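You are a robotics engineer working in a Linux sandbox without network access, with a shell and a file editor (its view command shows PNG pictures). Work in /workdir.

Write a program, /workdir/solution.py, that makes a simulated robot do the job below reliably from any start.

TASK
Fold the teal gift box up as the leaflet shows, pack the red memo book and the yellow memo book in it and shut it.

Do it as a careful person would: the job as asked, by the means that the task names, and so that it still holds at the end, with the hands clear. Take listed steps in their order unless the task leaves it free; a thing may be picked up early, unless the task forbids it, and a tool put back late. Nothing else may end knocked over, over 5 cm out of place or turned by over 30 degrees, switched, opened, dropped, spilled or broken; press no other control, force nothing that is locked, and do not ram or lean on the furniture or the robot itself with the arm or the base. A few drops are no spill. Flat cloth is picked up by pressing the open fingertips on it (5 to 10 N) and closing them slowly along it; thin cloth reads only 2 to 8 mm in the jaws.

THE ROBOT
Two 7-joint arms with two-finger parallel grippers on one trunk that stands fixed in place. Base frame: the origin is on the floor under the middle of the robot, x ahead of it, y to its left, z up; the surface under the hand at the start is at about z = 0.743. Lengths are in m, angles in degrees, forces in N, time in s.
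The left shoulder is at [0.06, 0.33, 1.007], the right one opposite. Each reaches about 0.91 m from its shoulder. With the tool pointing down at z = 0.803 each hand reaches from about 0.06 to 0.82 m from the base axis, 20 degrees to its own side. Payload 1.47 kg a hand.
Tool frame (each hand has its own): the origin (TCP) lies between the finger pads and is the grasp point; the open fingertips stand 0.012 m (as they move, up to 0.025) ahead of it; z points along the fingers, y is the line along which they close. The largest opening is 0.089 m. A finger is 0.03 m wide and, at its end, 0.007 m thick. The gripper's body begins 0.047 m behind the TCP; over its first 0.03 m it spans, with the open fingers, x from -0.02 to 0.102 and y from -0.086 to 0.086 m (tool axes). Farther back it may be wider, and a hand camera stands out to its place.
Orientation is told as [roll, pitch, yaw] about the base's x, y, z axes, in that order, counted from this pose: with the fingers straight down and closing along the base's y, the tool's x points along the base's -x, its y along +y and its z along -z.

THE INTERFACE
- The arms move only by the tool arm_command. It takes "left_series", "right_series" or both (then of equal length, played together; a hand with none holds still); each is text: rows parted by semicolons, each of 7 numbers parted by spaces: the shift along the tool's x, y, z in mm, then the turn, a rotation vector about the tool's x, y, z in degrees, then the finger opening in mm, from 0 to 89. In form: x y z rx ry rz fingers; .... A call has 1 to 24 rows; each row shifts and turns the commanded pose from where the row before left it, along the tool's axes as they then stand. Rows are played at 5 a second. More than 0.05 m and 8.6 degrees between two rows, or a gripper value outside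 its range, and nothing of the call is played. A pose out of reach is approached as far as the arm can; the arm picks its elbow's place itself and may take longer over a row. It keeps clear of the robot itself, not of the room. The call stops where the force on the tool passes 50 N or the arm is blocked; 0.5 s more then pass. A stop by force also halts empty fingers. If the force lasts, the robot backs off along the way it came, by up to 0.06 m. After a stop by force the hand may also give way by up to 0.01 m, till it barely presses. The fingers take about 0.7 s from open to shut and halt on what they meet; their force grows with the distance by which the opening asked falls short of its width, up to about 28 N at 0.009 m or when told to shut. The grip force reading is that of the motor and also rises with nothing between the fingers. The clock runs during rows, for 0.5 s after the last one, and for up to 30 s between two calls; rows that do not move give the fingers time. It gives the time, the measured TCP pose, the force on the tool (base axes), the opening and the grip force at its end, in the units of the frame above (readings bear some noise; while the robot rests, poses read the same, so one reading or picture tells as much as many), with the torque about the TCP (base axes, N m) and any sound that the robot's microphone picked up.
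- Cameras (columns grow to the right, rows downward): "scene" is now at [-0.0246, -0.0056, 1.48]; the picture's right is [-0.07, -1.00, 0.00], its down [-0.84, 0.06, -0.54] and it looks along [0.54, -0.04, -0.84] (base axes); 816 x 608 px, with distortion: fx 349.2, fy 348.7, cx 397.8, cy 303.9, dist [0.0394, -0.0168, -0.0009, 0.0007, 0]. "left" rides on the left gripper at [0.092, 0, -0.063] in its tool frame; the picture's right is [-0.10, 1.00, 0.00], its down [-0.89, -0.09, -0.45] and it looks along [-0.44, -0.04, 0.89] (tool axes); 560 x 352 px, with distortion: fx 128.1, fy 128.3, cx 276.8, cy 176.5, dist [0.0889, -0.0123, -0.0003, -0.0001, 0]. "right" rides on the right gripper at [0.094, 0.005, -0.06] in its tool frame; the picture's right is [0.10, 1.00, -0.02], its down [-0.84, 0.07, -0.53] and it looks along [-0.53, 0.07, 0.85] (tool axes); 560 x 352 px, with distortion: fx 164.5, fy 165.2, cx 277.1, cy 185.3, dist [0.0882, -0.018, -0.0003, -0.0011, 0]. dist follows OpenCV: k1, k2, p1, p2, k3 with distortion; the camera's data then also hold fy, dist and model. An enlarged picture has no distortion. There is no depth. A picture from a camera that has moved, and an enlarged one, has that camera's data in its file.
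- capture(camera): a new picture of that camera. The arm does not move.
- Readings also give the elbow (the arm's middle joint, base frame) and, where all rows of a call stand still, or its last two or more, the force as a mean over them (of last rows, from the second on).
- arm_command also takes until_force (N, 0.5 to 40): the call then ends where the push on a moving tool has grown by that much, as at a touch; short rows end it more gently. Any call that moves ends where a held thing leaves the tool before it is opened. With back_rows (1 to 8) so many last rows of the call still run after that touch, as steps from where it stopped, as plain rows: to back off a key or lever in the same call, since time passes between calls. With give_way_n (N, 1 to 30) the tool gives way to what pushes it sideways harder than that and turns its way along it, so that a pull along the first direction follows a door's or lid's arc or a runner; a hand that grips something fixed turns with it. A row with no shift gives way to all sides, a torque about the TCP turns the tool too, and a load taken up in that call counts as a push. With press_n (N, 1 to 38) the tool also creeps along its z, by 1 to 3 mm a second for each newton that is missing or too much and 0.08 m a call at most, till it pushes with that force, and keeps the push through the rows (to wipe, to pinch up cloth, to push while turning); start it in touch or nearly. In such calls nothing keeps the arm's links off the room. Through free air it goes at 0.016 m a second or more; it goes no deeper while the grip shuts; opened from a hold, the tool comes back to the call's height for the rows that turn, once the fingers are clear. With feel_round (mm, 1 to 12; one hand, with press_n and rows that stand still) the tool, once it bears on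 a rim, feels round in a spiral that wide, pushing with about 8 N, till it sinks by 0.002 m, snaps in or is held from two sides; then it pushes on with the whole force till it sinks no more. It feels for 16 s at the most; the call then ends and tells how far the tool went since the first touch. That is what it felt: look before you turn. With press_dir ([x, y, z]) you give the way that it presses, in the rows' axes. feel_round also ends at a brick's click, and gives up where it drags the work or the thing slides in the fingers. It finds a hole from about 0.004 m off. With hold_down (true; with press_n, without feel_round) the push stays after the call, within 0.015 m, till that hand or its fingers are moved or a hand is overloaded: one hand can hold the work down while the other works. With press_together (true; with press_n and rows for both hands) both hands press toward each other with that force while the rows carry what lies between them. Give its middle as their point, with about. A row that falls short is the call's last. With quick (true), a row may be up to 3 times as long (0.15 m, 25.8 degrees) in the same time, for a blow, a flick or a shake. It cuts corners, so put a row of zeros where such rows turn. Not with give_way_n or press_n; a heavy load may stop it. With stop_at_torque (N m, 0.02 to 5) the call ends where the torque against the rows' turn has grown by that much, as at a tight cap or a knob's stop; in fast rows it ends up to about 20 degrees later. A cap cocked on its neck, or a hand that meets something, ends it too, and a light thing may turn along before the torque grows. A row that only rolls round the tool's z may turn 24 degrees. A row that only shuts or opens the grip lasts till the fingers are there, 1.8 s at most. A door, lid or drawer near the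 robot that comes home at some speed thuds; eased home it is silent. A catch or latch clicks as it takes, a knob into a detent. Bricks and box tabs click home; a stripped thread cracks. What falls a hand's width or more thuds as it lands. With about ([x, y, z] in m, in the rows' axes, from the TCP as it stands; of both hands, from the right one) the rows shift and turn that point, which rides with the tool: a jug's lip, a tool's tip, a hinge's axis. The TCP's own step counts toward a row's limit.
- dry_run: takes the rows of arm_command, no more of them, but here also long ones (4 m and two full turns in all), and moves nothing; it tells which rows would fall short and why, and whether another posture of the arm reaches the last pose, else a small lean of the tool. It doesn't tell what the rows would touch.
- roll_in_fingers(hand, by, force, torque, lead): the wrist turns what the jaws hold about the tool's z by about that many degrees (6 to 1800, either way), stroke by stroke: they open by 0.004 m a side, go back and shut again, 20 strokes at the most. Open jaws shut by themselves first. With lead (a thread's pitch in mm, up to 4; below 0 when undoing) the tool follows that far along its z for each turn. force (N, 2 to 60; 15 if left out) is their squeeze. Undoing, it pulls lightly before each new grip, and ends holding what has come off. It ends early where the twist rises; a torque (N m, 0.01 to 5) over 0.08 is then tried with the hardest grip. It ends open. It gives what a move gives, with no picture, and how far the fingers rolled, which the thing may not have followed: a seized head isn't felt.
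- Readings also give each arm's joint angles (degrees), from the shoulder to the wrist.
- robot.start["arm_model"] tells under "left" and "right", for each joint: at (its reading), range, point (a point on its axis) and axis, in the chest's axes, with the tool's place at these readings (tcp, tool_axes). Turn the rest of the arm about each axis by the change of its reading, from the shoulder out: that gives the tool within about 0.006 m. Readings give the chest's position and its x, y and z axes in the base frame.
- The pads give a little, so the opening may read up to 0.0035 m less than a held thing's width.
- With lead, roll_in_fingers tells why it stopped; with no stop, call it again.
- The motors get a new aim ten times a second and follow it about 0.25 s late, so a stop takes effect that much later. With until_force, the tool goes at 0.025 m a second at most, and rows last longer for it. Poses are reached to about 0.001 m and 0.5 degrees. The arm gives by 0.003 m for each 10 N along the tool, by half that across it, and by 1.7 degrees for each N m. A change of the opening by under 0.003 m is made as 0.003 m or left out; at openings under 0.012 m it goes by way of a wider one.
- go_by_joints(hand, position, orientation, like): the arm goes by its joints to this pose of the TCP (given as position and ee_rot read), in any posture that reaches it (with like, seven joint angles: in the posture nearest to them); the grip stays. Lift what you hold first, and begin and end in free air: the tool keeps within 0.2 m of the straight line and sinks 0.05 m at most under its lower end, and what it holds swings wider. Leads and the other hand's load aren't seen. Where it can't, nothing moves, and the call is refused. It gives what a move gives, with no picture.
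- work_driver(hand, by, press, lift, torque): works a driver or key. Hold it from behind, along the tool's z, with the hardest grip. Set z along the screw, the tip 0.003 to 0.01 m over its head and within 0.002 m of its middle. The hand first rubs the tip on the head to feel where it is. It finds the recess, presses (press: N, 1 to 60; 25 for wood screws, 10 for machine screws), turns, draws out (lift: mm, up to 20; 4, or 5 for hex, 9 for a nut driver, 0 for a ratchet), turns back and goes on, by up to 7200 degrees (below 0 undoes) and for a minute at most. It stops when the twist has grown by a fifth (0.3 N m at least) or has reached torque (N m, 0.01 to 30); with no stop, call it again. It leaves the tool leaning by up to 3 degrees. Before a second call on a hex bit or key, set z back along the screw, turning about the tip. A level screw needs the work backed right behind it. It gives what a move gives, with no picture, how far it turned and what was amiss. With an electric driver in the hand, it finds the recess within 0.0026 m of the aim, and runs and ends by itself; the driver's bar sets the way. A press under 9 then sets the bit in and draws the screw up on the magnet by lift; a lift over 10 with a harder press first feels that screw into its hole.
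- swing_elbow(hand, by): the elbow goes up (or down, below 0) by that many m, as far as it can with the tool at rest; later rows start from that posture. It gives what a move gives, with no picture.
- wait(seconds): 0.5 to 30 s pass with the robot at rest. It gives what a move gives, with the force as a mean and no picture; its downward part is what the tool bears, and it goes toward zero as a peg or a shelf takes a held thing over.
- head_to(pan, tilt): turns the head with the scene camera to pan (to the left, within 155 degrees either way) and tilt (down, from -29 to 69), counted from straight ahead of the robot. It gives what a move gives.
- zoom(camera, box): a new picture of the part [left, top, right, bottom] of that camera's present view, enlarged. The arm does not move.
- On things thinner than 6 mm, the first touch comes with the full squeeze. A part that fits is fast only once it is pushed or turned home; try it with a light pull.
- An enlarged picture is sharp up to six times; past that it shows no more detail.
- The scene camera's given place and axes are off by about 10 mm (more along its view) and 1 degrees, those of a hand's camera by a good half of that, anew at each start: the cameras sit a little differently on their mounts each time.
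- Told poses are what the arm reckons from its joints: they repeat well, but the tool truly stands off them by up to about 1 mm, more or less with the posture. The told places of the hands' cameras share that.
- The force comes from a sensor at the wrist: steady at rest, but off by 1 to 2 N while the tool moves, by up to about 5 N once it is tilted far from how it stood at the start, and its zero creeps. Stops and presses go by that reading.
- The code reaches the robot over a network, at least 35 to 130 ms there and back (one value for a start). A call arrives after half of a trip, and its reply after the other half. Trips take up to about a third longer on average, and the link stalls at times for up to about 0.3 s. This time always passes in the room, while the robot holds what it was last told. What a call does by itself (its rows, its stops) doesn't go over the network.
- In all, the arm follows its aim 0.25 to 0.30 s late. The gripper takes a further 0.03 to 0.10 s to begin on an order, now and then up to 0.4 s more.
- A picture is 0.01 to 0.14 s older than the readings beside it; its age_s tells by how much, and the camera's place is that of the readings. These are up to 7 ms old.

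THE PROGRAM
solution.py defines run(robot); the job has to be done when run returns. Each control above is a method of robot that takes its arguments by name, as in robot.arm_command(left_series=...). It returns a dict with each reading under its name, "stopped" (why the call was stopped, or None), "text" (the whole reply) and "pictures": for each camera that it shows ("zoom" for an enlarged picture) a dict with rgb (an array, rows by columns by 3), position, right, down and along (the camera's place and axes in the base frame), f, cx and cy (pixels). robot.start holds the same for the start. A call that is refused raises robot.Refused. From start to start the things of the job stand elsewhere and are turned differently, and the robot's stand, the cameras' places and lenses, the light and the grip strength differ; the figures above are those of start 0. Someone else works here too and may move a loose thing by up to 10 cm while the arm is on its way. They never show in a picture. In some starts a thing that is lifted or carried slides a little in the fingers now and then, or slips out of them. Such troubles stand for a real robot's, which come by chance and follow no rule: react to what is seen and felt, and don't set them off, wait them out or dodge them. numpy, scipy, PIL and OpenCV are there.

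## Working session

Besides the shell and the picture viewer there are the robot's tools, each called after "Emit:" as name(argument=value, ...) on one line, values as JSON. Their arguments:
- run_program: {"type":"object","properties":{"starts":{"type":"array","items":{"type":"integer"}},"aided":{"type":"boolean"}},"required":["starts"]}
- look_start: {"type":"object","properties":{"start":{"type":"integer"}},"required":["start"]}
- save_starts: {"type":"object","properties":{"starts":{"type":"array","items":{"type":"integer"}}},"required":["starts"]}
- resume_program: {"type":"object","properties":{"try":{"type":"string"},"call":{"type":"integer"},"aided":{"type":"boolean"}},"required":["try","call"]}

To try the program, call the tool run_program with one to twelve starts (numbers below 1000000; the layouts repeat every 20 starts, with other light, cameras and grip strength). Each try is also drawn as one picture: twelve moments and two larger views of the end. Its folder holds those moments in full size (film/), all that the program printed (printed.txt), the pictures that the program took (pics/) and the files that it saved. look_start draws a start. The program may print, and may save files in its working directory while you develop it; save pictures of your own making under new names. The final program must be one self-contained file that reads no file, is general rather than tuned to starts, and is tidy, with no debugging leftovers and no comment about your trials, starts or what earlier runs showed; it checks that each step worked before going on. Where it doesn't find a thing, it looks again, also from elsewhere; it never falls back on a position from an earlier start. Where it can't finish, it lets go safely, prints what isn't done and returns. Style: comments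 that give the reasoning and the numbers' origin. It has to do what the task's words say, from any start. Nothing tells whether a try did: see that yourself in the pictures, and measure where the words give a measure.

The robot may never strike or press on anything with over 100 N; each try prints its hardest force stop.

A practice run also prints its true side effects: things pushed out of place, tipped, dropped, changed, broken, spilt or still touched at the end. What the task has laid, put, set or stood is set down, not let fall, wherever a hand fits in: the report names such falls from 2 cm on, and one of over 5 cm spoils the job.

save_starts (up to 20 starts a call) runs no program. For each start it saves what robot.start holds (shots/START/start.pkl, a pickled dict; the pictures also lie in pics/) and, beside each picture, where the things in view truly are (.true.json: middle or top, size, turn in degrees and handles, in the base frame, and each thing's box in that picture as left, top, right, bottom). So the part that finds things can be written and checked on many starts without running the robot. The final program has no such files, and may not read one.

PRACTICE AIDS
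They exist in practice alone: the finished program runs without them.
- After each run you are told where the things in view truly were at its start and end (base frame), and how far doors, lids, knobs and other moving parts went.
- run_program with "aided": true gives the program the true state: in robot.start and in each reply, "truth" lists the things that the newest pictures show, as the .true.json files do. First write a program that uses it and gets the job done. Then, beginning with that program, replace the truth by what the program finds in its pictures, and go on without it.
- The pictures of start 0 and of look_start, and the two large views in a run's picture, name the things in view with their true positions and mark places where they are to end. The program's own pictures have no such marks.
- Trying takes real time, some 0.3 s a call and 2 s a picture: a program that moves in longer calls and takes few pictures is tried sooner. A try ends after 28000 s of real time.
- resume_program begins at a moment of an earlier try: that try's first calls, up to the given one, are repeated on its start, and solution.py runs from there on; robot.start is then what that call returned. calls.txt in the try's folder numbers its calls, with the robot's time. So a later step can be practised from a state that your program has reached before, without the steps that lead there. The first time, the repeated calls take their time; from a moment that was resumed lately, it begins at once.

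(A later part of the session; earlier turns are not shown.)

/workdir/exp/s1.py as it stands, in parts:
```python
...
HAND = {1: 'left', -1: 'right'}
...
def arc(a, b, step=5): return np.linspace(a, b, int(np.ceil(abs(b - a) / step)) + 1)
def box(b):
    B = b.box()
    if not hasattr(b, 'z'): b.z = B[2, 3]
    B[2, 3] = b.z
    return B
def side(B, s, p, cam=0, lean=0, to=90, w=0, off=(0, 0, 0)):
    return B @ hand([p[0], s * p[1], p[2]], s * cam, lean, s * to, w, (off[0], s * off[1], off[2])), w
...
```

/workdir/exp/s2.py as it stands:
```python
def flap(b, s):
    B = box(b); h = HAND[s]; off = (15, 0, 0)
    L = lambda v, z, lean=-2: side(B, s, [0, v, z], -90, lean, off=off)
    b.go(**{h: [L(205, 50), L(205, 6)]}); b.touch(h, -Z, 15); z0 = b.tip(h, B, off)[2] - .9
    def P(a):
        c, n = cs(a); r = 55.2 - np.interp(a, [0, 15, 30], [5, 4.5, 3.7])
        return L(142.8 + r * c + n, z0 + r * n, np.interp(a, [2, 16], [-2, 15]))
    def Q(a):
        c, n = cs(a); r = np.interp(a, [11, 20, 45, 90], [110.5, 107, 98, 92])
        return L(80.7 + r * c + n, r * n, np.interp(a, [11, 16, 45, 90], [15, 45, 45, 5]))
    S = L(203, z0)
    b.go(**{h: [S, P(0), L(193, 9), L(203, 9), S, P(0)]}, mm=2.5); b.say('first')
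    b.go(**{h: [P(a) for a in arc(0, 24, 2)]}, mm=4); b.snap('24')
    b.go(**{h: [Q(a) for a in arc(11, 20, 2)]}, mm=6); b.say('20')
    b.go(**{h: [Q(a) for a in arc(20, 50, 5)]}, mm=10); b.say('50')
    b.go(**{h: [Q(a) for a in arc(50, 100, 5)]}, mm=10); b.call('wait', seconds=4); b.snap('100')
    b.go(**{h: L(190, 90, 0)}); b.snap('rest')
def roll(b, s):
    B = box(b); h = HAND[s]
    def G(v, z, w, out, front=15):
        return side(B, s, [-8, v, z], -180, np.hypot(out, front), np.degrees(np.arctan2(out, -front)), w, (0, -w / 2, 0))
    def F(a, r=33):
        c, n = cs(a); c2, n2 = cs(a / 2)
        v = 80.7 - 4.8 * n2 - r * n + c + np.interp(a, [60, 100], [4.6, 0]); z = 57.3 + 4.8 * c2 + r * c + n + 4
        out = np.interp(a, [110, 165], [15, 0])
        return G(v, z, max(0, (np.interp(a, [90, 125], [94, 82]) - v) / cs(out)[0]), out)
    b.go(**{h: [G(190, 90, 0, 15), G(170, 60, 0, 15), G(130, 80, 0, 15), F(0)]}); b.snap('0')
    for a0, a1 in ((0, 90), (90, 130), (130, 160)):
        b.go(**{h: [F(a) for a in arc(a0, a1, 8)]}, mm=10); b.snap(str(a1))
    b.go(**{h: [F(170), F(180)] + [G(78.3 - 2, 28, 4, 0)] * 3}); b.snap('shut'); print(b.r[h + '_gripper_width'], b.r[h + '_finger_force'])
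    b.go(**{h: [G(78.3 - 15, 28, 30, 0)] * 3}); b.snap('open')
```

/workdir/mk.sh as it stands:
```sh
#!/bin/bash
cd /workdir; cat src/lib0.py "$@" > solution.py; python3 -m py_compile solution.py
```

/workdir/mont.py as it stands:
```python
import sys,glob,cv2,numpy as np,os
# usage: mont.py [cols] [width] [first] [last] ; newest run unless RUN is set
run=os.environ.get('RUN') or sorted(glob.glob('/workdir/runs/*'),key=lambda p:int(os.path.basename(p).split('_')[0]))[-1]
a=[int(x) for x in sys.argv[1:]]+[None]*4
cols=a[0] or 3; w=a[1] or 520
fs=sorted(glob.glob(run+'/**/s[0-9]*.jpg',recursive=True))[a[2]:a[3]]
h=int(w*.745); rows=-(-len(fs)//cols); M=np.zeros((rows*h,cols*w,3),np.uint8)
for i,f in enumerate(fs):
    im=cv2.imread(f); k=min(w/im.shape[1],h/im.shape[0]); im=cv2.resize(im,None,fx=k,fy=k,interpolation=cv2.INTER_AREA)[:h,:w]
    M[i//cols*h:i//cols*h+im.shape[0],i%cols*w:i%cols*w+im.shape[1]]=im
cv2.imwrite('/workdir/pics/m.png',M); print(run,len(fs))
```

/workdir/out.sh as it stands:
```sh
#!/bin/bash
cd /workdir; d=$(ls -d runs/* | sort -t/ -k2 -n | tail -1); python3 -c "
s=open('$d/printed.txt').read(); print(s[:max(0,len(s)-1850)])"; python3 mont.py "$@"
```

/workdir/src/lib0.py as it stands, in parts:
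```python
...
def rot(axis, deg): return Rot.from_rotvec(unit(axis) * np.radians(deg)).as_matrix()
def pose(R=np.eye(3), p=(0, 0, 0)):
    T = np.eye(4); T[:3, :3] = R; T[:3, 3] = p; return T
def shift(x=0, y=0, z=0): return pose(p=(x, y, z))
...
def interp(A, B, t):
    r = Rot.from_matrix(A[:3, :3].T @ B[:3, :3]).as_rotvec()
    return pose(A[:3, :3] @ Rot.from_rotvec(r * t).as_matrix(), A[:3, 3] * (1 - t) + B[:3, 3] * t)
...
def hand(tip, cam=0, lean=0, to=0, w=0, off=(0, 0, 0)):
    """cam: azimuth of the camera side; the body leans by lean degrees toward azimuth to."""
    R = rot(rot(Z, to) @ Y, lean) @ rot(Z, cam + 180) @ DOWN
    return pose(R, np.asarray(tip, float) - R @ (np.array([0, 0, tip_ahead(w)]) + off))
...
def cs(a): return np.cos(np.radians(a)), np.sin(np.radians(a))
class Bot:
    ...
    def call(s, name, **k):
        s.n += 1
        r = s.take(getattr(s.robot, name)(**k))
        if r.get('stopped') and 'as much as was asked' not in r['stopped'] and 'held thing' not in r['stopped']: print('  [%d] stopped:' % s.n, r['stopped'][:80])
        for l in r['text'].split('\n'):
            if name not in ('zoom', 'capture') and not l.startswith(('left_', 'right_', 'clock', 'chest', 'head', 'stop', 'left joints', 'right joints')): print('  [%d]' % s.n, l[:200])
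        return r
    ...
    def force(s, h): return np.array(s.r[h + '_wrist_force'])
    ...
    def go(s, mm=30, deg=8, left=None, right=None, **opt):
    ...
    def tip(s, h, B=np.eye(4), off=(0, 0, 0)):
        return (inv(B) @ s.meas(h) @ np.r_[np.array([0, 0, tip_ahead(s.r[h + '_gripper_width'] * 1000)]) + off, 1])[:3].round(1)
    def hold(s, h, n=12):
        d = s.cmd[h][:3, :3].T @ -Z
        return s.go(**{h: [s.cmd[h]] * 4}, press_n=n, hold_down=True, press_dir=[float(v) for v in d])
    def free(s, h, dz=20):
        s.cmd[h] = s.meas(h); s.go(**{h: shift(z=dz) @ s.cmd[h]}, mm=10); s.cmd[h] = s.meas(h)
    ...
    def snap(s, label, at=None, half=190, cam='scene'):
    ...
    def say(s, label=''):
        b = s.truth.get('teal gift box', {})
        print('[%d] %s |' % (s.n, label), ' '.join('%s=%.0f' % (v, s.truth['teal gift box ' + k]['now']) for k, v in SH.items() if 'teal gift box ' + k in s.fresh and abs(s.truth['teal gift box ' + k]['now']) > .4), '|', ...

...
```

Emit:
resume_program(try="029_start12", call=71, aided=true)

```text
start 12: the program ran to its end; ended at 241 s after 26 calls; force stops 0; side effects: gift box left inner is still touched; picture: runs/030_start12/film.png
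truly, at the start (base frame, m): teal gift box middle [0.437, 0.099, 0.736], turned -86.0 degrees; red memo book middle [0.435, -0.299, 0.753], turned -137.0 degrees; teal gift box inside top [0.441, 0.099, 0.737], turned -86.0 degrees; yellow memo book middle [0.467, -0.211, 0.753], turned -166.0 degrees; stock board middle [0.452, -0.254, 0.74], turned -19.0 degrees; teal gift box left outer wall middle [0.428, 0.208, 0.736], turned to -0.0 degrees (shut 90.0, open 0.0); teal gift box left wall top middle [0.426, 0.239, 0.736], turned to 0.0 degrees (shut 90.0, open 0.0); teal gift box left back ear middle [0.509, 0.206, 0.736], turned to 0.0 degrees (shut 90.0, open 0.0); teal gift box left front ear middle [0.349, 0.194, 0.736], turned to -0.0 degrees (shut 90.0, open 0.0); teal gift box back wall middle [0.518, 0.105, 0.736], turned to -0.0 degrees (shut 90.0, open 0.0); teal gift box front wall middle [0.355, 0.093, 0.736], turned to 0.0 degrees (shut 90.0, open 0.0); teal gift box left inner wall middle [0.424, 0.269, 0.736], turned to 0.0 degrees (shut 90.0, open 0.0); teal gift box left lid wing middle [0.594, 0.204, 0.736], turned to 0.0 degrees (shut 90.0, open 0.0); teal gift box right outer wall middle [0.445, -0.01, 0.736], turned to -0.0 degrees (shut 90.0, open 0.0); teal gift box lid middle [0.599, 0.111, 0.736], turned to -0.0 degrees (shut 90.0, open 0.0); teal gift box right back ear middle [0.524, 0.003, 0.736], turned to 0.0 degrees (shut 90.0, open 0.0)
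truly, at the end (base frame, m): teal gift box middle [0.446, 0.103, 0.736], turned -88.0 degrees; red memo book middle [0.435, -0.299, 0.753], turned -137.0 degrees; teal gift box inside top [0.45, 0.103, 0.737], turned -88.0 degrees; yellow memo book middle [0.467, -0.211, 0.753], turned -166.0 degrees; teal gift box left inner wall middle [0.439, 0.274, 0.736], turned to 0.4 degrees (shut 90.0, open 0.0); teal gift box right front ear middle [0.409, 0.024, 0.769], turned to 91.2 degrees (shut 90.0, open 0.0); teal gift box left wall top middle [0.44, 0.243, 0.736], turned to -0.4 degrees (shut 90.0, open 0.0); teal gift box right back ear middle [0.492, 0.029, 0.77], turned to 96.5 degrees (shut 90.0, open 0.0); teal gift box right outer wall middle [0.45, -0.006, 0.736], turned to 0.0 degrees (shut 90.0, open 0.0); teal gift box left outer wall middle [0.441, 0.212, 0.736], turned to -0.0 degrees (shut 90.0, open 0.0); teal gift box right wall top middle [0.451, -0.037, 0.736], turned to -0.5 degrees (shut 90.0, open 0.0); teal gift box front wall middle [0.383, 0.101, 0.763], turned to 70.5 degrees (shut 90.0, open 0.0); teal gift box right inner wall middle [0.453, -0.067, 0.736], turned to 0.4 degrees (shut 90.0, open 0.0); teal gift box left back ear middle [0.486, 0.181, 0.77], turned to 96.0 degrees (shut 90.0, open 0.0); teal gift box left front ear middle [0.402, 0.175, 0.769], turned to 101.0 degrees (shut 90.0, open 0.0); teal gift box back wall middle [0.511, 0.106, 0.762], turned to 66.0 degrees (shut 90.0, open 0.0)
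truly, parts that move: teal gift box left outer wall turns from 90 (shut) to 0 (open) degrees: -0 at the start, -2.1 to 0.8 on the way, -0 at the end; teal gift box left wall top turns from 90 (shut) to 0 (open) degrees: 0 at the start, -0.4 to 0 on the way, -0.4 at the end; teal gift box left back ear turns from 90 (shut) to 0 (open) degrees: 0 at the start, 0 to 162.5 on the way, 96 at the end; teal gift box left front ear turns from 90 (shut) to 0 (open) degrees: -0 at the start, -8.5 to 170.4 on the way, 101 at the end; teal gift box back wall turns from 90 (shut) to 0 (open) degrees: -0 at the start, -0 to 142.3 on the way, 66 at the end; teal gift box front wall turns from 90 (shut) to 0 (open) degrees: 0 at the start, -36.9 to 145.1 on the way, 70.5 at the end; teal gift box left inner wall turns from 90 (shut) to 0 (open) degrees: 0 at the start, 0 to 0.4 on the way, 0.4 at the end; teal gift box left lid wing turns from 90 (shut) to 0 (open) degrees: 0 at the start, 0 to 0.1 on the way, 0.1 at the end
[75] first | RT=-0 LFE=101 RFE=103 LBE=96 RBE=97 | [0.446, 0.103, 0.736] -88.0 0 FL [-6.3 -0.1 35.9] FR [ 0.4 -0.2  0.2]
[78] 24 | RT=-0 LFE=101 RFE=103 LBE=96 RBE=97 | [0.446, 0.103, 0.736] -88.0 0 FL [-6.2 -0.2 35.9] FR [0.2 0.  0.2]
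[79] 20 | RT=-0 LFE=101 RFE=103 LBE=96 RBE=97 | [0.446, 0.103, 0.736] -88.0 0 FL [-6.1 -0.2 36. ] FR [ 0.2 -0.2  0.2]
[80] 50 | RT=-0 LFE=101 RFE=103 LBE=96 RBE=96 RW=1 | [0.446, 0.103, 0.736] -88.0 0 FL [-6.  -0.5 36. ] FR [0.2 0.1 0.5]
[83] 100 | F=70 RT=-0 LFE=101 RFE=103 LBE=96 RBE=96 RW=1 | [0.446, 0.103, 0.736] -88.0 0 FL [-6.1 -0.3 36.1] FR [ 0.2 -0.3  0.3]
[85] rest | RT=-0 LFE=101 RFE=103 LBE=96 RBE=96 RW=1 | [0.446, 0.103, 0.736] -88.0 0 FL [-5.9 -0.1 35.7] FR [0.1 0.3 0. ]
[87] 0 | F=70 RT=-0 LFE=101 RFE=103 LBE=96 RBE=96 RW=1 | [0.446, 0.103, 0.736] -88.0 0 FL [-6.  -0.2 35.9] FR [ 0.1 -0.2  0. ]
[89] 90 | F=70 B=66 RT=-0 LFE=101 RFE=103 LBE=96 RBE=96 RW=1 | [0.446, 0.103, 0.736] -88.0 0 FL [-6.1 -0.2 36. ] FR [ 0.1 -0.2  0.3]
[91] 130 | F=70 B=66 RT=-0 LFE=101 RFE=103 LBE=96 RBE=96 | [0.446, 0.103, 0.736] -88.0 0 FL [-5.6 -0.1 35.2] FR [ 0.1 -0.1  0.1]
[93] 160 | F=70 B=66 RT=-0 LFE=101 RFE=103 LBE=96 RBE=96 | [0.446, 0.103, 0.736] -88.0 0 FL [-5.8 -0.3 35.6] FR [-0.2  0.3  0.3]
[95] shut | F=70 B=66 RT=-0 LFE=101 RFE=91 LBE=96 RBE=96 | [0.446, 0.103, 0.736] -88.0 0 FL [-5.8 -0.2 35.8] FR [0.3 0.1 0.3]
0.0045 0.0
[97] open | F=70 B=66 RT=-0 LFE=101 RFE=91 LBE=96 RBE=96 | [0.446, 0.103, 0.736] -88.0 0 FL [-5.8 -0.2 35.7] FR [0.  0.  0.1]
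```

```bash
cd /workdir && ./out.sh 3 520
```

```text
/workdir/runs/030_start12 9
```

View /workdir/pics/m.png

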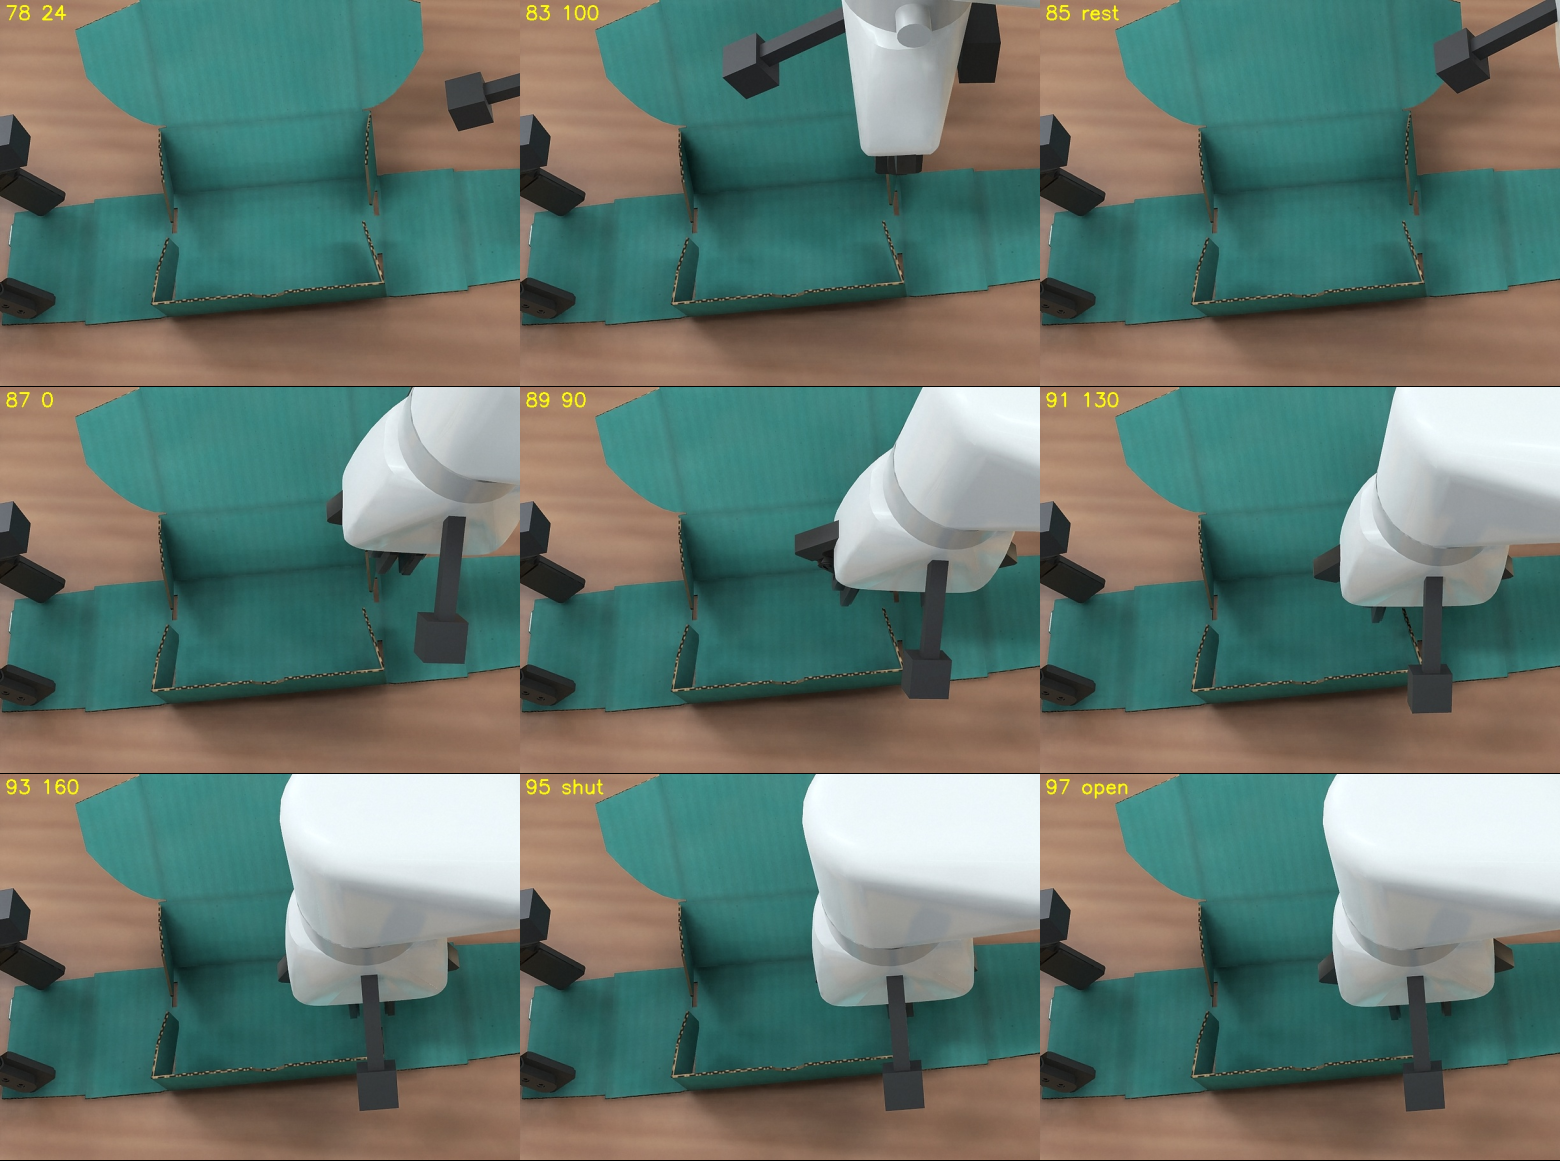

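```bash
cd /workdir && tail -27 runs/030_start12/calls.txt | head -8; sed -i 's/z0 = b.tip(h, B, off)\[2\] - .9$/z0 = b.tip(h, B, off)[2] - .9; print(b.r["stopped"], b.tip(h, B, off), b.force(h), b.w)/' exp/s2.py && cat > exp/r.py <<'E'
N0 = 71
def main(b):
    b.call('capture', camera='scene'); flap(b, -1)
E
./mk.sh exp/s1.py exp/s2.py exp/r.py
```

```text
71 199.2 s zoom
72 199.3 s capture
73 203.1 s arm_command
74 204.1 s arm_command
75 207.7 s arm_command
76 210.9 s arm_command
77 211.0 s capture
78 211.0 s zoom
```

Emit:
resume_program(try="029_start12", call=71, aided=true)

```text
start 12: the program ran to its end; ended at 226 s after 14 calls; force stops 0; side effects: gift box left inner is still touched; picture: runs/031_start12/film.png
truly, at the start (base frame, m): teal gift box middle [0.437, 0.099, 0.736], turned -86.0 degrees; red memo book middle [0.435, -0.299, 0.753], turned -137.0 degrees; teal gift box inside top [0.441, 0.099, 0.737], turned -86.0 degrees; yellow memo book middle [0.467, -0.211, 0.753], turned -166.0 degrees; stock board middle [0.452, -0.254, 0.74], turned -19.0 degrees; teal gift box left outer wall middle [0.428, 0.208, 0.736], turned to -0.0 degrees (shut 90.0, open 0.0); teal gift box left wall top middle [0.426, 0.239, 0.736], turned to 0.0 degrees (shut 90.0, open 0.0); teal gift box left back ear middle [0.509, 0.206, 0.736], turned to 0.0 degrees (shut 90.0, open 0.0); teal gift box left front ear middle [0.349, 0.194, 0.736], turned to -0.0 degrees (shut 90.0, open 0.0); teal gift box back wall middle [0.518, 0.105, 0.736], turned to -0.0 degrees (shut 90.0, open 0.0); teal gift box front wall middle [0.355, 0.093, 0.736], turned to 0.0 degrees (shut 90.0, open 0.0); teal gift box left inner wall middle [0.424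, 0.269, 0.736], turned to 0.0 degrees (shut 90.0, open 0.0); teal gift box left lid wing middle [0.594, 0.204, 0.736], turned to 0.0 degrees (shut 90.0, open 0.0); teal gift box right outer wall middle [0.445, -0.01, 0.736], turned to -0.0 degrees (shut 90.0, open 0.0); teal gift box lid middle [0.599, 0.111, 0.736], turned to -0.0 degrees (shut 90.0, open 0.0); teal gift box right back ear middle [0.524, 0.003, 0.736], turned to 0.0 degrees (shut 90.0, open 0.0)
truly, at the end (base frame, m): teal gift box middle [0.446, 0.103, 0.736], turned -88.0 degrees; red memo book middle [0.435, -0.299, 0.753], turned -137.0 degrees; teal gift box inside top [0.45, 0.103, 0.737], turned -88.0 degrees; yellow memo book middle [0.467, -0.211, 0.753], turned -166.0 degrees; teal gift box left inner wall middle [0.439, 0.274, 0.736], turned to 0.4 degrees (shut 90.0, open 0.0); teal gift box left wall top middle [0.44, 0.243, 0.736], turned to -0.4 degrees (shut 90.0, open 0.0); teal gift box left outer wall middle [0.441, 0.212, 0.736], turned to -0.0 degrees (shut 90.0, open 0.0); teal gift box left back ear middle [0.486, 0.181, 0.77], turned to 96.0 degrees (shut 90.0, open 0.0); teal gift box left front ear middle [0.401, 0.175, 0.769], turned to 101.0 degrees (shut 90.0, open 0.0); teal gift box right inner wall middle [0.453, -0.067, 0.736], turned to 0.4 degrees (shut 90.0, open 0.0); teal gift box right wall top middle [0.451, -0.037, 0.736], turned to -0.5 degrees (shut 90.0, open 0.0); teal gift box right outer wall middle [0.45, -0.006, 0.736], turned to 0.0 degrees (shut 90.0, open 0.0); teal gift box left lid wing middle [0.54, 0.201, 0.837], turned to 0.1 degrees (shut 90.0, open 0.0); teal gift box right lid wing middle [0.548, 0.013, 0.838], turned to 0.6 degrees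 (shut 90.0, open 0.0); teal gift box right back ear middle [0.492, 0.029, 0.77], turned to 96.5 degrees (shut 90.0, open 0.0); teal gift box right front ear middle [0.407, 0.028, 0.769], turned to 102.7 degrees (shut 90.0, open 0.0)
truly, parts that move: teal gift box left outer wall turns from 90 (shut) to 0 (open) degrees: -0 at the start, -0 to -0 on the way, -0 at the end; teal gift box left wall top turns from 90 (shut) to 0 (open) degrees: 0 at the start, -0.4 to 0 on the way, -0.4 at the end; teal gift box left back ear turns from 90 (shut) to 0 (open) degrees: 0 at the start, 0 to 96 on the way, 96 at the end; teal gift box left front ear turns from 90 (shut) to 0 (open) degrees: -0 at the start, -0 to 101 on the way, 101 at the end; teal gift box back wall turns from 90 (shut) to 0 (open) degrees: -0 at the start, -0 to -0 on the way, -0 at the end; teal gift box front wall turns from 90 (shut) to 0 (open) degrees: 0 at the start, 0 to 69.9 on the way, 69.9 at the end; teal gift box left inner wall turns from 90 (shut) to 0 (open) degrees: 0 at the start, 0 to 0.4 on the way, 0.4 at the end; teal gift box left lid wing turns from 90 (shut) to 0 (open) degrees: 0 at the start, 0 to 0.1 on the way, 0.1 at the end
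stopped in row 2 (right hand): the force on the tool changed by as much as was asked; the commanded pose now lies on the row's line, as far along as the tool got [   0.8 -204.2    9.3] [0.2 0.1 0.4] {'left': 84.5, 'right': np.float64(0.0)}
[75] first | RT=-0 LFE=101 RFE=103 LBE=96 RBE=97 | [0.446, 0.103, 0.736] -88.0 0 FL [-6.4 -0.2 36. ] FR [ 0.1 -0.2  0.3]
[78] 24 | RT=-0 LFE=101 RFE=103 LBE=96 RBE=97 | [0.446, 0.103, 0.736] -88.0 0 FL [-6.1 -0.2 35.9] FR [ 0.3 -0.1  0.2]
[79] 20 | RT=-0 LFE=101 RFE=103 LBE=96 RBE=97 | [0.446, 0.103, 0.736] -88.0 0 FL [-6.1 -0.3 36.1] FR [ 0.3 -0.1  0.4]
[80] 50 | RT=-0 LFE=101 RFE=103 LBE=96 RBE=96 RW=1 | [0.446, 0.103, 0.736] -88.0 0 FL [-5.9 -0.4 36.2] FR [ 0.2 -0.1  0.2]
[83] 100 | F=70 RT=-0 LFE=101 RFE=103 LBE=96 RBE=96 RW=1 | [0.446, 0.103, 0.736] -88.0 0 FL [-6.  -0.1 36. ] FR [ 0.2 -0.2  0.1]
[85] rest | RT=-0 LFE=101 RFE=103 LBE=96 RBE=96 RW=1 | [0.446, 0.103, 0.736] -88.0 0 FL [-6.2  0.1 36. ] FR [0.4 0.  0.4]
```

```bash
cd /workdir && sed -i 's/L = lambda v, z, lean=-2: side(B, s, \[0, v, z\]/L = lambda v, z, lean=-2: side(B, s, [np.interp(z, [25, 60], [43, -10]) if s < 0 else -5, v, z]/' exp/s2.py && cat > exp/r.py <<'E'
N0 = 71
def main(b):
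    b.call('capture', camera='scene'); flap(b, -1); roll(b, -1)
E
./mk.sh exp/s1.py exp/s2.py exp/r.py
```

```text
(no output)
```

Emit:
resume_program(try="029_start12", call=71, aided=true)

```text
start 12: the program ran to its end; ended at 243 s after 26 calls; force stops 0; side effects: gift box left inner is still touched; gift box right side is still touched; picture: runs/032_start12/film.png
truly, at the start (base frame, m): teal gift box middle [0.437, 0.099, 0.736], turned -86.0 degrees; red memo book middle [0.435, -0.299, 0.753], turned -137.0 degrees; teal gift box inside top [0.441, 0.099, 0.737], turned -86.0 degrees; yellow memo book middle [0.467, -0.211, 0.753], turned -166.0 degrees; stock board middle [0.452, -0.254, 0.74], turned -19.0 degrees; teal gift box left outer wall middle [0.428, 0.208, 0.736], turned to -0.0 degrees (shut 90.0, open 0.0); teal gift box left wall top middle [0.426, 0.239, 0.736], turned to 0.0 degrees (shut 90.0, open 0.0); teal gift box left back ear middle [0.509, 0.206, 0.736], turned to 0.0 degrees (shut 90.0, open 0.0); teal gift box left front ear middle [0.349, 0.194, 0.736], turned to -0.0 degrees (shut 90.0, open 0.0); teal gift box back wall middle [0.518, 0.105, 0.736], turned to -0.0 degrees (shut 90.0, open 0.0); teal gift box front wall middle [0.355, 0.093, 0.736], turned to 0.0 degrees (shut 90.0, open 0.0); teal gift box left inner wall middle [0.424, 0.269, 0.736], turned to 0.0 degrees (shut 90.0, open 0.0); teal gift box left lid wing middle [0.594, 0.204, 0.736], turned to 0.0 degrees (shut 90.0, open 0.0); teal gift box right outer wall middle [0.445, -0.01, 0.736], turned to -0.0 degrees (shut 90.0, open 0.0); teal gift box lid middle [0.599, 0.111, 0.736], turned to -0.0 degrees (shut 90.0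, open 0.0); teal gift box right back ear middle [0.524, 0.003, 0.736], turned to 0.0 degrees (shut 90.0, open 0.0)
truly, at the end (base frame, m): teal gift box middle [0.447, 0.103, 0.736], turned -87.0 degrees; red memo book middle [0.435, -0.299, 0.753], turned -137.0 degrees; teal gift box inside top [0.451, 0.104, 0.737], turned -87.0 degrees; yellow memo book middle [0.467, -0.211, 0.753], turned -166.0 degrees; teal gift box left inner wall middle [0.439, 0.274, 0.736], turned to 0.5 degrees (shut 90.0, open 0.0); teal gift box right outer wall middle [0.449, 0.041, 0.759], turned to 129.2 degrees (shut 90.0, open 0.0); teal gift box right wall top middle [0.449, 0.06, 0.783], turned to 1.3 degrees (shut 90.0, open 0.0); teal gift box left wall top middle [0.44, 0.244, 0.736], turned to -0.5 degrees (shut 90.0, open 0.0); teal gift box right front ear middle [0.389, 0.044, 0.765], turned to 155.4 degrees (shut 90.0, open 0.0); teal gift box right inner wall middle [0.448, 0.081, 0.805], turned to 1.3 degrees (shut 90.0, open 0.0); teal gift box left outer wall middle [0.442, 0.213, 0.736], turned to 0.3 degrees (shut 90.0, open 0.0); teal gift box right back ear middle [0.51, 0.048, 0.765], turned to 151.0 degrees (shut 90.0, open 0.0); teal gift box front wall middle [0.378, 0.1, 0.76], turned to 57.1 degrees (shut 90.0, open 0.0); teal gift box left back ear middle [0.494, 0.182, 0.772], turned to 95.6 degrees (shut 90.0, open 0.0); teal gift box left front ear middle [0.394, 0.175, 0.771], turned to 100.6 degrees (shut 90.0, open 0.0); teal gift box back wall middle [0.517, 0.107, 0.759], turned to 53.5 degrees (shut 90.0, open 0.0)
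truly, parts that move: teal gift box left outer wall turns from 90 (shut) to 0 (open) degrees: -0 at the start, -0.1 to 7.9 on the way, 0.3 at the end; teal gift box left wall top turns from 90 (shut) to 0 (open) degrees: 0 at the start, -0.5 to 5.3 on the way, -0.5 at the end; teal gift box left back ear turns from 90 (shut) to 0 (open) degrees: 0 at the start, 0 to 96 on the way, 95.6 at the end; teal gift box left front ear turns from 90 (shut) to 0 (open) degrees: -0 at the start, -0 to 101 on the way, 100.6 at the end; teal gift box back wall turns from 90 (shut) to 0 (open) degrees: -0 at the start, -0 to 66 on the way, 53.5 at the end; teal gift box front wall turns from 90 (shut) to 0 (open) degrees: 0 at the start, 0 to 69.9 on the way, 57.1 at the end; teal gift box left inner wall turns from 90 (shut) to 0 (open) degrees: 0 at the start, 0 to 4.9 on the way, 0.5 at the end; teal gift box left lid wing turns from 90 (shut) to 0 (open) degrees: 0 at the start, 0 to 0.1 on the way, 0.1 at the end
stopped in row 6 (right hand): the force on the tool changed by as much as was asked; the commanded pose now lies on the row's line, as far along as the tool got [  43.4 -204.4    0.8] [ 0.2 -0.1  0.2] {'left': 84.5, 'right': np.float64(0.0)}
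[75] first | RT=1 RI=1 LFE=101 LBE=96 RBE=97 RW=1 | [0.446, 0.103, 0.736] -88.0 0 FL [-5.8  0.  35.3] FR [ -2.4 -11.1   7. ]
[78] 24 | RT=11 RI=12 LFE=101 LBE=96 RBE=96 RW=1 | [0.447, 0.103, 0.736] -87.0 0 FL [-6.1  0.  35.5] FR [ 1.6 -6.   1.8]
[79] 20 | LO=4 RO=5 LT=1 RT=3 LI=1 RI=3 LFE=101 RFE=103 LBE=96 RBE=96 | [0.447, 0.104, 0.747] -87.0 6 FL [-6.   0.  35.5] FR [ 0.1 -0.2  0.3]
[80] 50 | B=66 LO=8 RO=6 LT=5 RT=3 LI=5 RI=3 LFE=101 RFE=103 LBE=96 RBE=96 | [0.446, 0.108, 0.771] -87.0 18 FL [-5.8 -0.4 35.6] FR [ 0.  -0.4  0.2]
[83] 100 | F=70 LO=8 RO=92 LT=2 RT=1 LI=1 RI=1 LFE=101 RFE=103 LBE=96 RBE=96 RW=1 | [0.446, 0.105, 0.755] -87.0 11 FL [-6.   0.1 35.6] FR [ 0.5 -0.7  0.1]
[85] rest | RO=50 LT=-0 RT=1 LI=1 RI=1 LFE=101 RFE=103 LBE=96 RBE=96 RW=1 | [0.447, 0.103, 0.736] -87.0 0 FL [-5.6 -0.2 35.3] FR [0.1 0.  0.5]
[87] 0 | F=70 LO=4 RO=88 RT=2 LI=0 RI=2 LFE=101 RFE=103 LBE=96 RBE=96 RW=1 | [0.447, 0.104, 0.742] -87.0 4 FL [-5.6 -0.3 35.4] FR [ 0.1 -0.5  0.3]
[89] 90 | F=69 RO=119 LT=-0 RT=12 LI=0 RI=10 LFE=101 RFE=153 LBE=96 RBE=145 RW=1 | [0.447, 0.103, 0.736] -87.0 0 FL [-5.8 -0.1 35.7] FR [-0.2 -0.5  2.5]
[91] 130 | F=56 B=55 RO=131 LT=-0 RT=2 LI=0 RI=1 LFE=101 RFE=156 LBE=96 RBE=155 | [0.447, 0.103, 0.736] -87.0 0 FL [-5.6 -0.2 35.5] FR [ 0.5 -1.1  3.5]
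[93] 160 | F=56 B=53 RO=129 LT=-0 RT=1 LI=0 RI=1 LFE=101 RFE=153 LBE=96 RBE=150 | [0.447, 0.103, 0.736] -87.0 0 FL [-6.   0.4 35.8] FR [ 0.8 -1.2  2.1]
[95] shut | F=59 B=54 RO=120 LT=-0 RT=4 LI=0 RI=4 LFE=101 RFE=139 LBE=96 RBE=135 | [0.447, 0.103, 0.736] -87.0 0 FL [-5.7 -0.1 35.4] FR [ 0.1 -0.3  0.7]
0.0035 0.0
[97] open | F=57 B=54 RO=129 LT=-0 RT=1 LI=0 RI=1 LFE=101 RFE=156 LBE=96 RBE=151 | [0.447, 0.103, 0.736] -87.0 0 FL [-5.7  0.  35.4] FR [ 0.7 -2.5  0.5]
```

```bash
cd /workdir && ./out.sh 3 520
```

```text
stopped in row 6 (right hand): the force on the tool changed by as much as was asked; the commanded pose now lies on the row's line, as far along as
/workdir/runs/032_start12 9
```

View /workdir/pics/m.png

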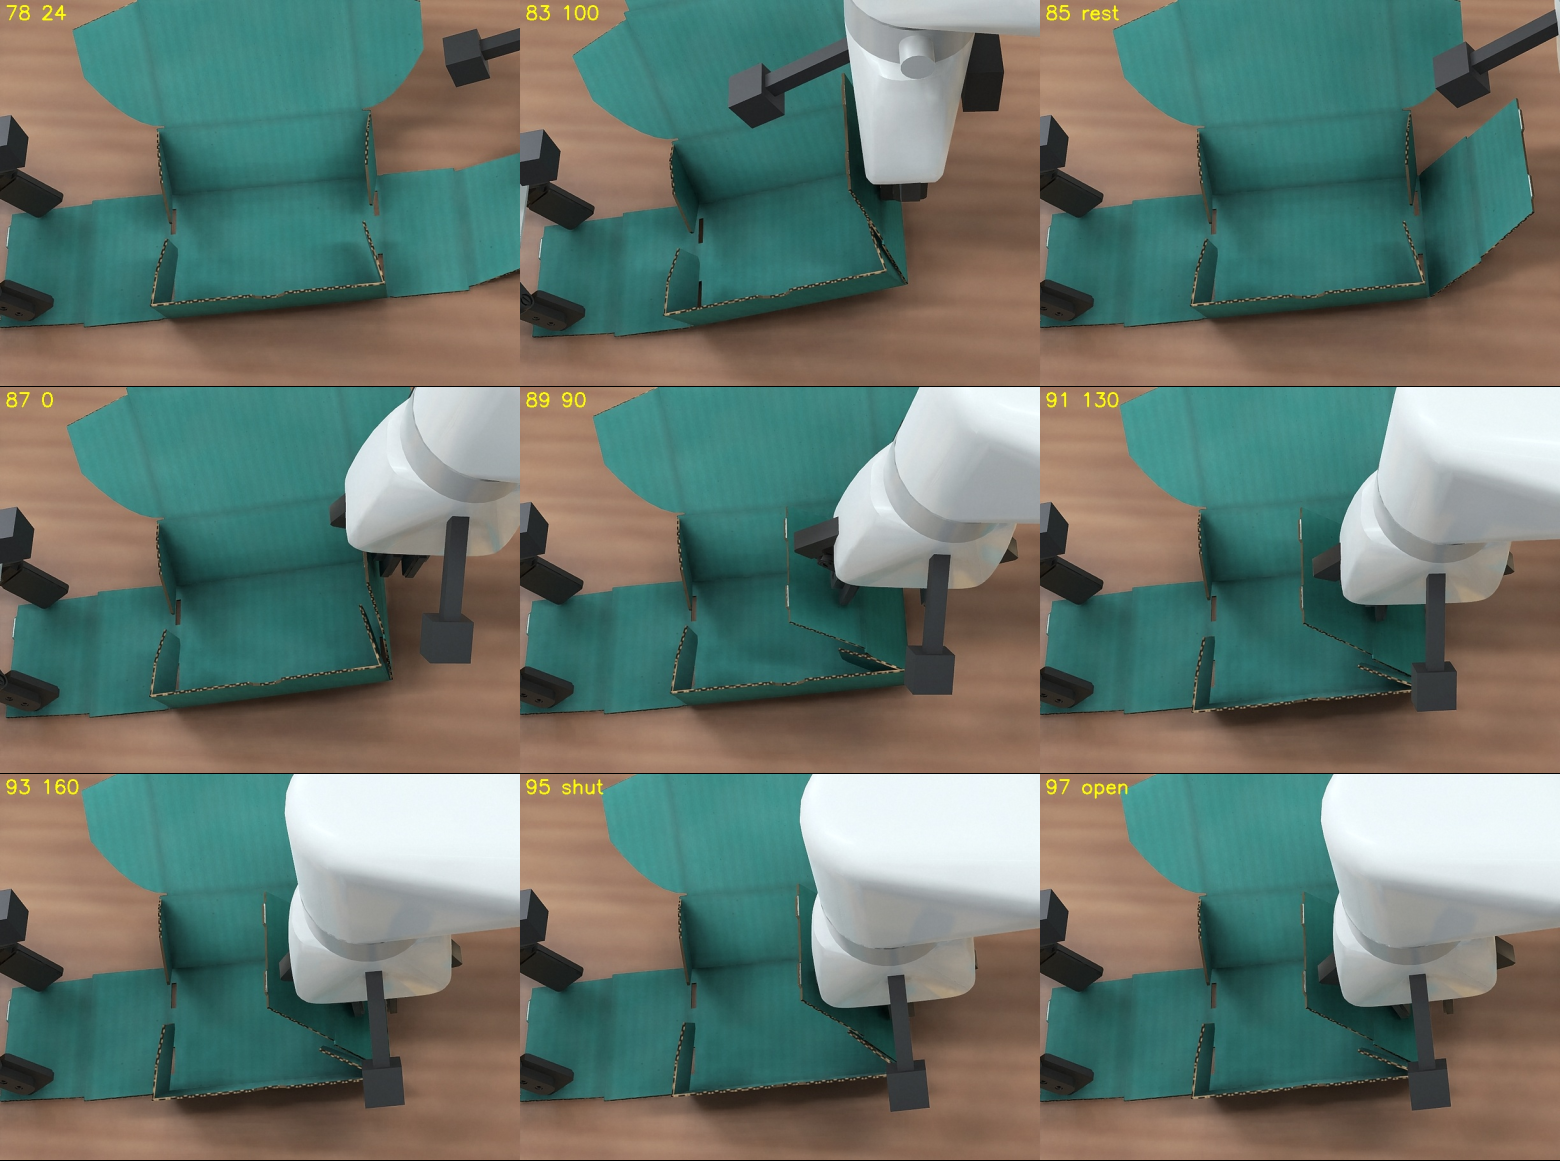

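```bash
cd /workdir
python3 - <<'E'
s=open('/workdir/exp/s2.py').read()
s=s[:s.index('def roll')]
s=s.replace('; print(b.r["stopped"], b.tip(h, B, off), b.force(h), b.w)','')
s+='''
def ears_hold(b):
    B = box(b)
    W = lambda u, v: side(B, -1, [u, v, 110], 0, 52)
    b.go(right=[W(20, 170), W(150, 170), W(150, 100)]); b.go(right=W(84, 100), mm=8); b.snap('prop')
    b.free('left', 40)
    d = np.array([-cs(20)[1], 0, cs(20)[0]])
    G = lambda k, w: side(B, 1, np.array([-11, 78.3, 2]) + k * d, -180, 20, 180, w, (15, 0, 0))
    b.go(left=[side(B, 1, [-60, 170, 100], -180, 20, 180, 50), G(75, 50), G(11, 50)])
    b.go(left=[G(11, w) for w in arc(50, 14, 6)] + [G(11, 0)] * 4); b.snap('pinch'); print(b.r['left_gripper_width'])
    b.go(right=[W(100, 100), W(100, 190), W(30, 210)])
    b.go(left=G(2, 0), mm=2); b.say('down'); b.hold('left', 30); b.snap('held'); print(b.tip('left', B, (15, 0, 0)))
def lean2(out, front): return np.hypot(out, front), np.degrees(np.arctan2(out, -front))
def bend(b, s):
    B = box(b); h = HAND[s]
    def G(a, f, r=20, w=0, front=20):
        p = np.array([80.7, .9]) + 57.3 * np.array(cs(a)) + 4.8 * np.array(cs(a + f / 2)) + r * np.array(cs(a + f))
        T = shift(-8, s * p[0], p[1]) @ pose(rot(X, s * (a + f - 90))) @ hand([0, 0, 0], 180, front, 180, w)
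        return B @ T, w
    b.go(**{h: [G(55, 0, 90, 60), G(55, 0, 20, 60)]})
    b.go(**{h: [G(55, 0, 20, w) for w in arc(60, 14, 8)] + [G(55, 0)] * 4}); b.snap('pinch')
    b.go(**{h: [G(55, f) for f in arc(0, 85, 6)]}); b.call('wait', seconds=6); b.snap('bent')
    b.go(**{h: [G(55, f) for f in arc(85, 50, 7)] + [G(55, 50, 20, 30)] * 2 + [G(55, 50, 80, 30)]}); b.snap('rest')
def roll(b, s):
    B = box(b); h = HAND[s]
    def G(v, z, w, out, front=20):
        return B @ shift(-3, s * v, z) @ pose(rot(X, -s * out)) @ hand([0, 0, 0], 180, front, 180, w, (15, -s * w / 2, 0)), w
    def F(a, r=33):
        c, n = cs(a); c2, n2 = cs(a / 2)
        v = 80.7 - 4.8 * n2 - r * n + c + np.interp(a, [60, 100], [4.6, 0]); z = 58.2 + 4.8 * c2 + r * c + n
        out = np.interp(a, [110, 165], [25, 0])
        return G(v, z, max(0, (np.interp(a, [70, 110], [90, 82]) - v) / cs(out)[0]), out)
    b.go(**{h: [G(150, 135, 35, 25), G(150, 75, 35, 25), G(110, 80, 35, 25), F(50)]}, mm=15); b.snap('50')
    for a0, a1 in ((50, 90), (90, 130), (130, 160)):
        b.go(**{h: [F(a) for a in arc(a0, a1, 8)]}, mm=10); b.snap(str(a1))
    b.go(**{h: [F(170), F(180)] + [G(78.3 - 2, 25, 4, 0)] * 3}); b.snap('shut'); print(b.r[h + '_gripper_width'], b.r[h + '_finger_force'])
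    b.go(**{h: [G(78.3 - 15, 25, 30, 0)] * 3}); b.snap('open')
'''
open('/workdir/exp/s2.py','w').write(s)
E
cat > exp/r.py <<'E'
N0 = 71
def main(b):
    b.call('capture', camera='scene'); ears_hold(b); flap(b, -1); bend(b, -1); roll(b, -1)
E
sed -i "s/abs(s.truth\['teal gift box ' + k\]\['now'\]) > .4/abs(s.truth['teal gift box ' + k]['now']) > 1.4/" src/lib0.py
./mk.sh exp/s1.py exp/s2.py exp/r.py
```

```text
(no output)
```

Emit:
resume_program(try="029_start12", call=71, aided=true)

```text
start 12: the program ran to its end; ended at 262 s after 30 calls; force stops 0; side effects: gift box is still touched; gift box left front ear is still touched; gift box left back ear is still touched; gift box right inner is still touched; gift box left side is still touched; picture: runs/033_start12/film.png
truly, at the start (base frame, m): teal gift box middle [0.437, 0.099, 0.736], turned -86.0 degrees; red memo book middle [0.435, -0.299, 0.753], turned -137.0 degrees; teal gift box inside top [0.441, 0.099, 0.737], turned -86.0 degrees; yellow memo book middle [0.467, -0.211, 0.753], turned -166.0 degrees; stock board middle [0.452, -0.254, 0.74], turned -19.0 degrees; teal gift box left outer wall middle [0.428, 0.208, 0.736], turned to -0.0 degrees (shut 90.0, open 0.0); teal gift box left wall top middle [0.426, 0.239, 0.736], turned to 0.0 degrees (shut 90.0, open 0.0); teal gift box left back ear middle [0.509, 0.206, 0.736], turned to 0.0 degrees (shut 90.0, open 0.0); teal gift box left front ear middle [0.349, 0.194, 0.736], turned to -0.0 degrees (shut 90.0, open 0.0); teal gift box back wall middle [0.518, 0.105, 0.736], turned to -0.0 degrees (shut 90.0, open 0.0); teal gift box front wall middle [0.355, 0.093, 0.736], turned to 0.0 degrees (shut 90.0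, open 0.0); teal gift box left inner wall middle [0.424, 0.269, 0.736], turned to 0.0 degrees (shut 90.0, open 0.0); teal gift box left lid wing middle [0.594, 0.204, 0.736], turned to 0.0 degrees (shut 90.0, open 0.0); teal gift box right outer wall middle [0.445, -0.01, 0.736], turned to -0.0 degrees (shut 90.0, open 0.0); teal gift box lid middle [0.599, 0.111, 0.736], turned to -0.0 degrees (shut 90.0, open 0.0); teal gift box right back ear middle [0.524, 0.003, 0.736], turned to 0.0 degrees (shut 90.0, open 0.0)
truly, at the end (base frame, m): teal gift box middle [0.45, 0.102, 0.736], turned -89.0 degrees; red memo book middle [0.435, -0.299, 0.753], turned -137.0 degrees; teal gift box inside top [0.454, 0.102, 0.737], turned -89.0 degrees; yellow memo book middle [0.467, -0.211, 0.753], turned -166.0 degrees; teal gift box right inner wall middle [0.452, 0.0, 0.813], turned to 38.2 degrees (shut 90.0, open 0.0); teal gift box left front ear middle [0.415, 0.18, 0.766], turned to 90.3 degrees (shut 90.0, open 0.0); teal gift box left back ear middle [0.478, 0.181, 0.762], turned to 89.9 degrees (shut 90.0, open 0.0); teal gift box left outer wall middle [0.448, 0.212, 0.736], turned to 0.0 degrees (shut 90.0, open 0.0); teal gift box right wall top middle [0.452, -0.012, 0.785], turned to 23.2 degrees (shut 90.0, open 0.0); teal gift box right front ear middle [0.417, 0.028, 0.766], turned to 102.6 degrees (shut 90.0, open 0.0); teal gift box left wall top middle [0.447, 0.243, 0.736], turned to -0.3 degrees (shut 90.0, open 0.0); teal gift box right outer wall middle [0.452, 0.005, 0.76], turned to 55.0 degrees (shut 90.0, open 0.0); teal gift box right lid wing middle [0.504, 0.01, 0.847], turned to -1.3 degrees (shut 90.0, open 0.0); teal gift box right back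 ear middle [0.481, 0.027, 0.762], turned to 96.4 degrees (shut 90.0, open 0.0); teal gift box front wall middle [0.393, 0.101, 0.764], turned to 82.4 degrees (shut 90.0, open 0.0); teal gift box left inner wall middle [0.447, 0.273, 0.736], turned to 0.2 degrees (shut 90.0, open 0.0)
truly, parts that move: teal gift box left outer wall turns from 90 (shut) to 0 (open) degrees: -0 at the start, -0 to 0.1 on the way, 0 at the end; teal gift box left wall top turns from 90 (shut) to 0 (open) degrees: 0 at the start, -0.4 to 0 on the way, -0.3 at the end; teal gift box left back ear turns from 90 (shut) to 0 (open) degrees: 0 at the start, 0 to 96 on the way, 89.9 at the end; teal gift box left front ear turns from 90 (shut) to 0 (open) degrees: -0 at the start, -0 to 101 on the way, 90.3 at the end; teal gift box back wall turns from 90 (shut) to 0 (open) degrees: -0 at the start, -0 to 92 on the way, 91.8 at the end; teal gift box front wall turns from 90 (shut) to 0 (open) degrees: 0 at the start, 0 to 82.4 on the way, 82.4 at the end; teal gift box left inner wall turns from 90 (shut) to 0 (open) degrees: 0 at the start, 0 to 0.4 on the way, 0.2 at the end; teal gift box left lid wing turns from 90 (shut) to 0 (open) degrees: 0 at the start, 0 to 0.1 on the way, 0.1 at the end
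[76] prop | LFE=101 LBE=96 RBE=96 | [0.446, 0.103, 0.736] -88.0 0 FL [-6.2 -0.3 35.7] FR [ 0.4 -0.3  0.4]
  [77] left off by 13.1 mm 1.1 deg [0.4 1.3 0.9]
[80] pinch | F=70 B=83 LFE=91 LBE=91 RBE=96 | [0.445, 0.104, 0.736] -88.0 0 FL [-0.8  0.7 -0.2] FR [ 0.3 -0.1  0.4]
0.0019
[82] down | F=75 B=88 LFE=91 RFE=103 LBE=91 | [0.449, 0.103, 0.736] -88.0 0 FL [-4.9  1.6 11.1] FR [ 0.2 -0.1  0.2]
[84] held | F=82 B=92 LFE=90 RFE=103 LBE=90 | [0.45, 0.103, 0.736] -88.0 0 FL [-10.2   3.7  29.4] FR [ 0.4 -0.2  0.3]
[-10.7  77.    1.8]
[87] first | F=82 B=92 LFE=90 LBE=90 LID=-5 | [0.45, 0.103, 0.736] -88.0 0 FL [-8.2  3.5 29.9] FR [-0.2 -9.7  4.9]
[89] 24 | F=82 B=92 RT=10 RI=11 LFE=90 LBE=90 | [0.45, 0.103, 0.736] -88.0 0 FL [-8.7  3.4 29.5] FR [ 1.2 -5.9  1.4]
[90] 20 | F=82 B=92 RO=14 RT=8 RI=10 LFE=90 LBE=90 | [0.449, 0.102, 0.736] -89.0 0 FL [-7.5  3.6 29.4] FR [ 0.1 -0.4  0. ]
[91] 50 | F=82 B=92 RO=44 RT=7 RI=9 LFE=90 LBE=90 | [0.45, 0.102, 0.736] -89.0 0 FL [-7.3  3.6 29.4] FR [-0.1 -0.4  0.1]
[94] 100 | F=82 RO=91 RT=13 RI=15 LFE=90 RFE=103 LBE=90 RBE=96 RW=-5 | [0.45, 0.102, 0.736] -89.0 0 FL [-6.4  3.3 29.6] FR [ 0.5 -1.3  1. ]
[96] rest | F=82 B=92 RT=2 RI=4 LFE=90 LBE=90 | [0.45, 0.102, 0.736] -89.0 0 FL [-6.5  3.5 29. ] FR [-0.1 -0.1  0.6]
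[99] pinch | F=82 B=92 RO=55 LFE=90 RFE=103 LBE=90 | [0.45, 0.102, 0.736] -89.0 0 FL [-5.9  2.9 27.8] FR [ 0.3 -2.8  4. ]
  [100] right hand out of reach, approached as far as the arm can: row 13 (row 13: joint 1 at its end (1 is at the shoulder); short by 0.005 m and 6.0 degrees)
  [100] the left wrist leant on something, up to 17 N
[101] FAIL | F=82 RO=55 RT=23 RI=38 LFE=90 RFE=103 LBE=90 RBE=96 | [0.45, 0.102, 0.736] -89.0 0 FL [-4.9 -5.7 29. ] FR [-0.4 -0.2  1.5]
HALT reach [[175.4, -60.0, -101.0, 108.6, -81.7, 99.4, -87.8]]
```

```bash
cd /workdir && ./out.sh 4 420
```

```text
/workdir/runs/033_start12 8
```

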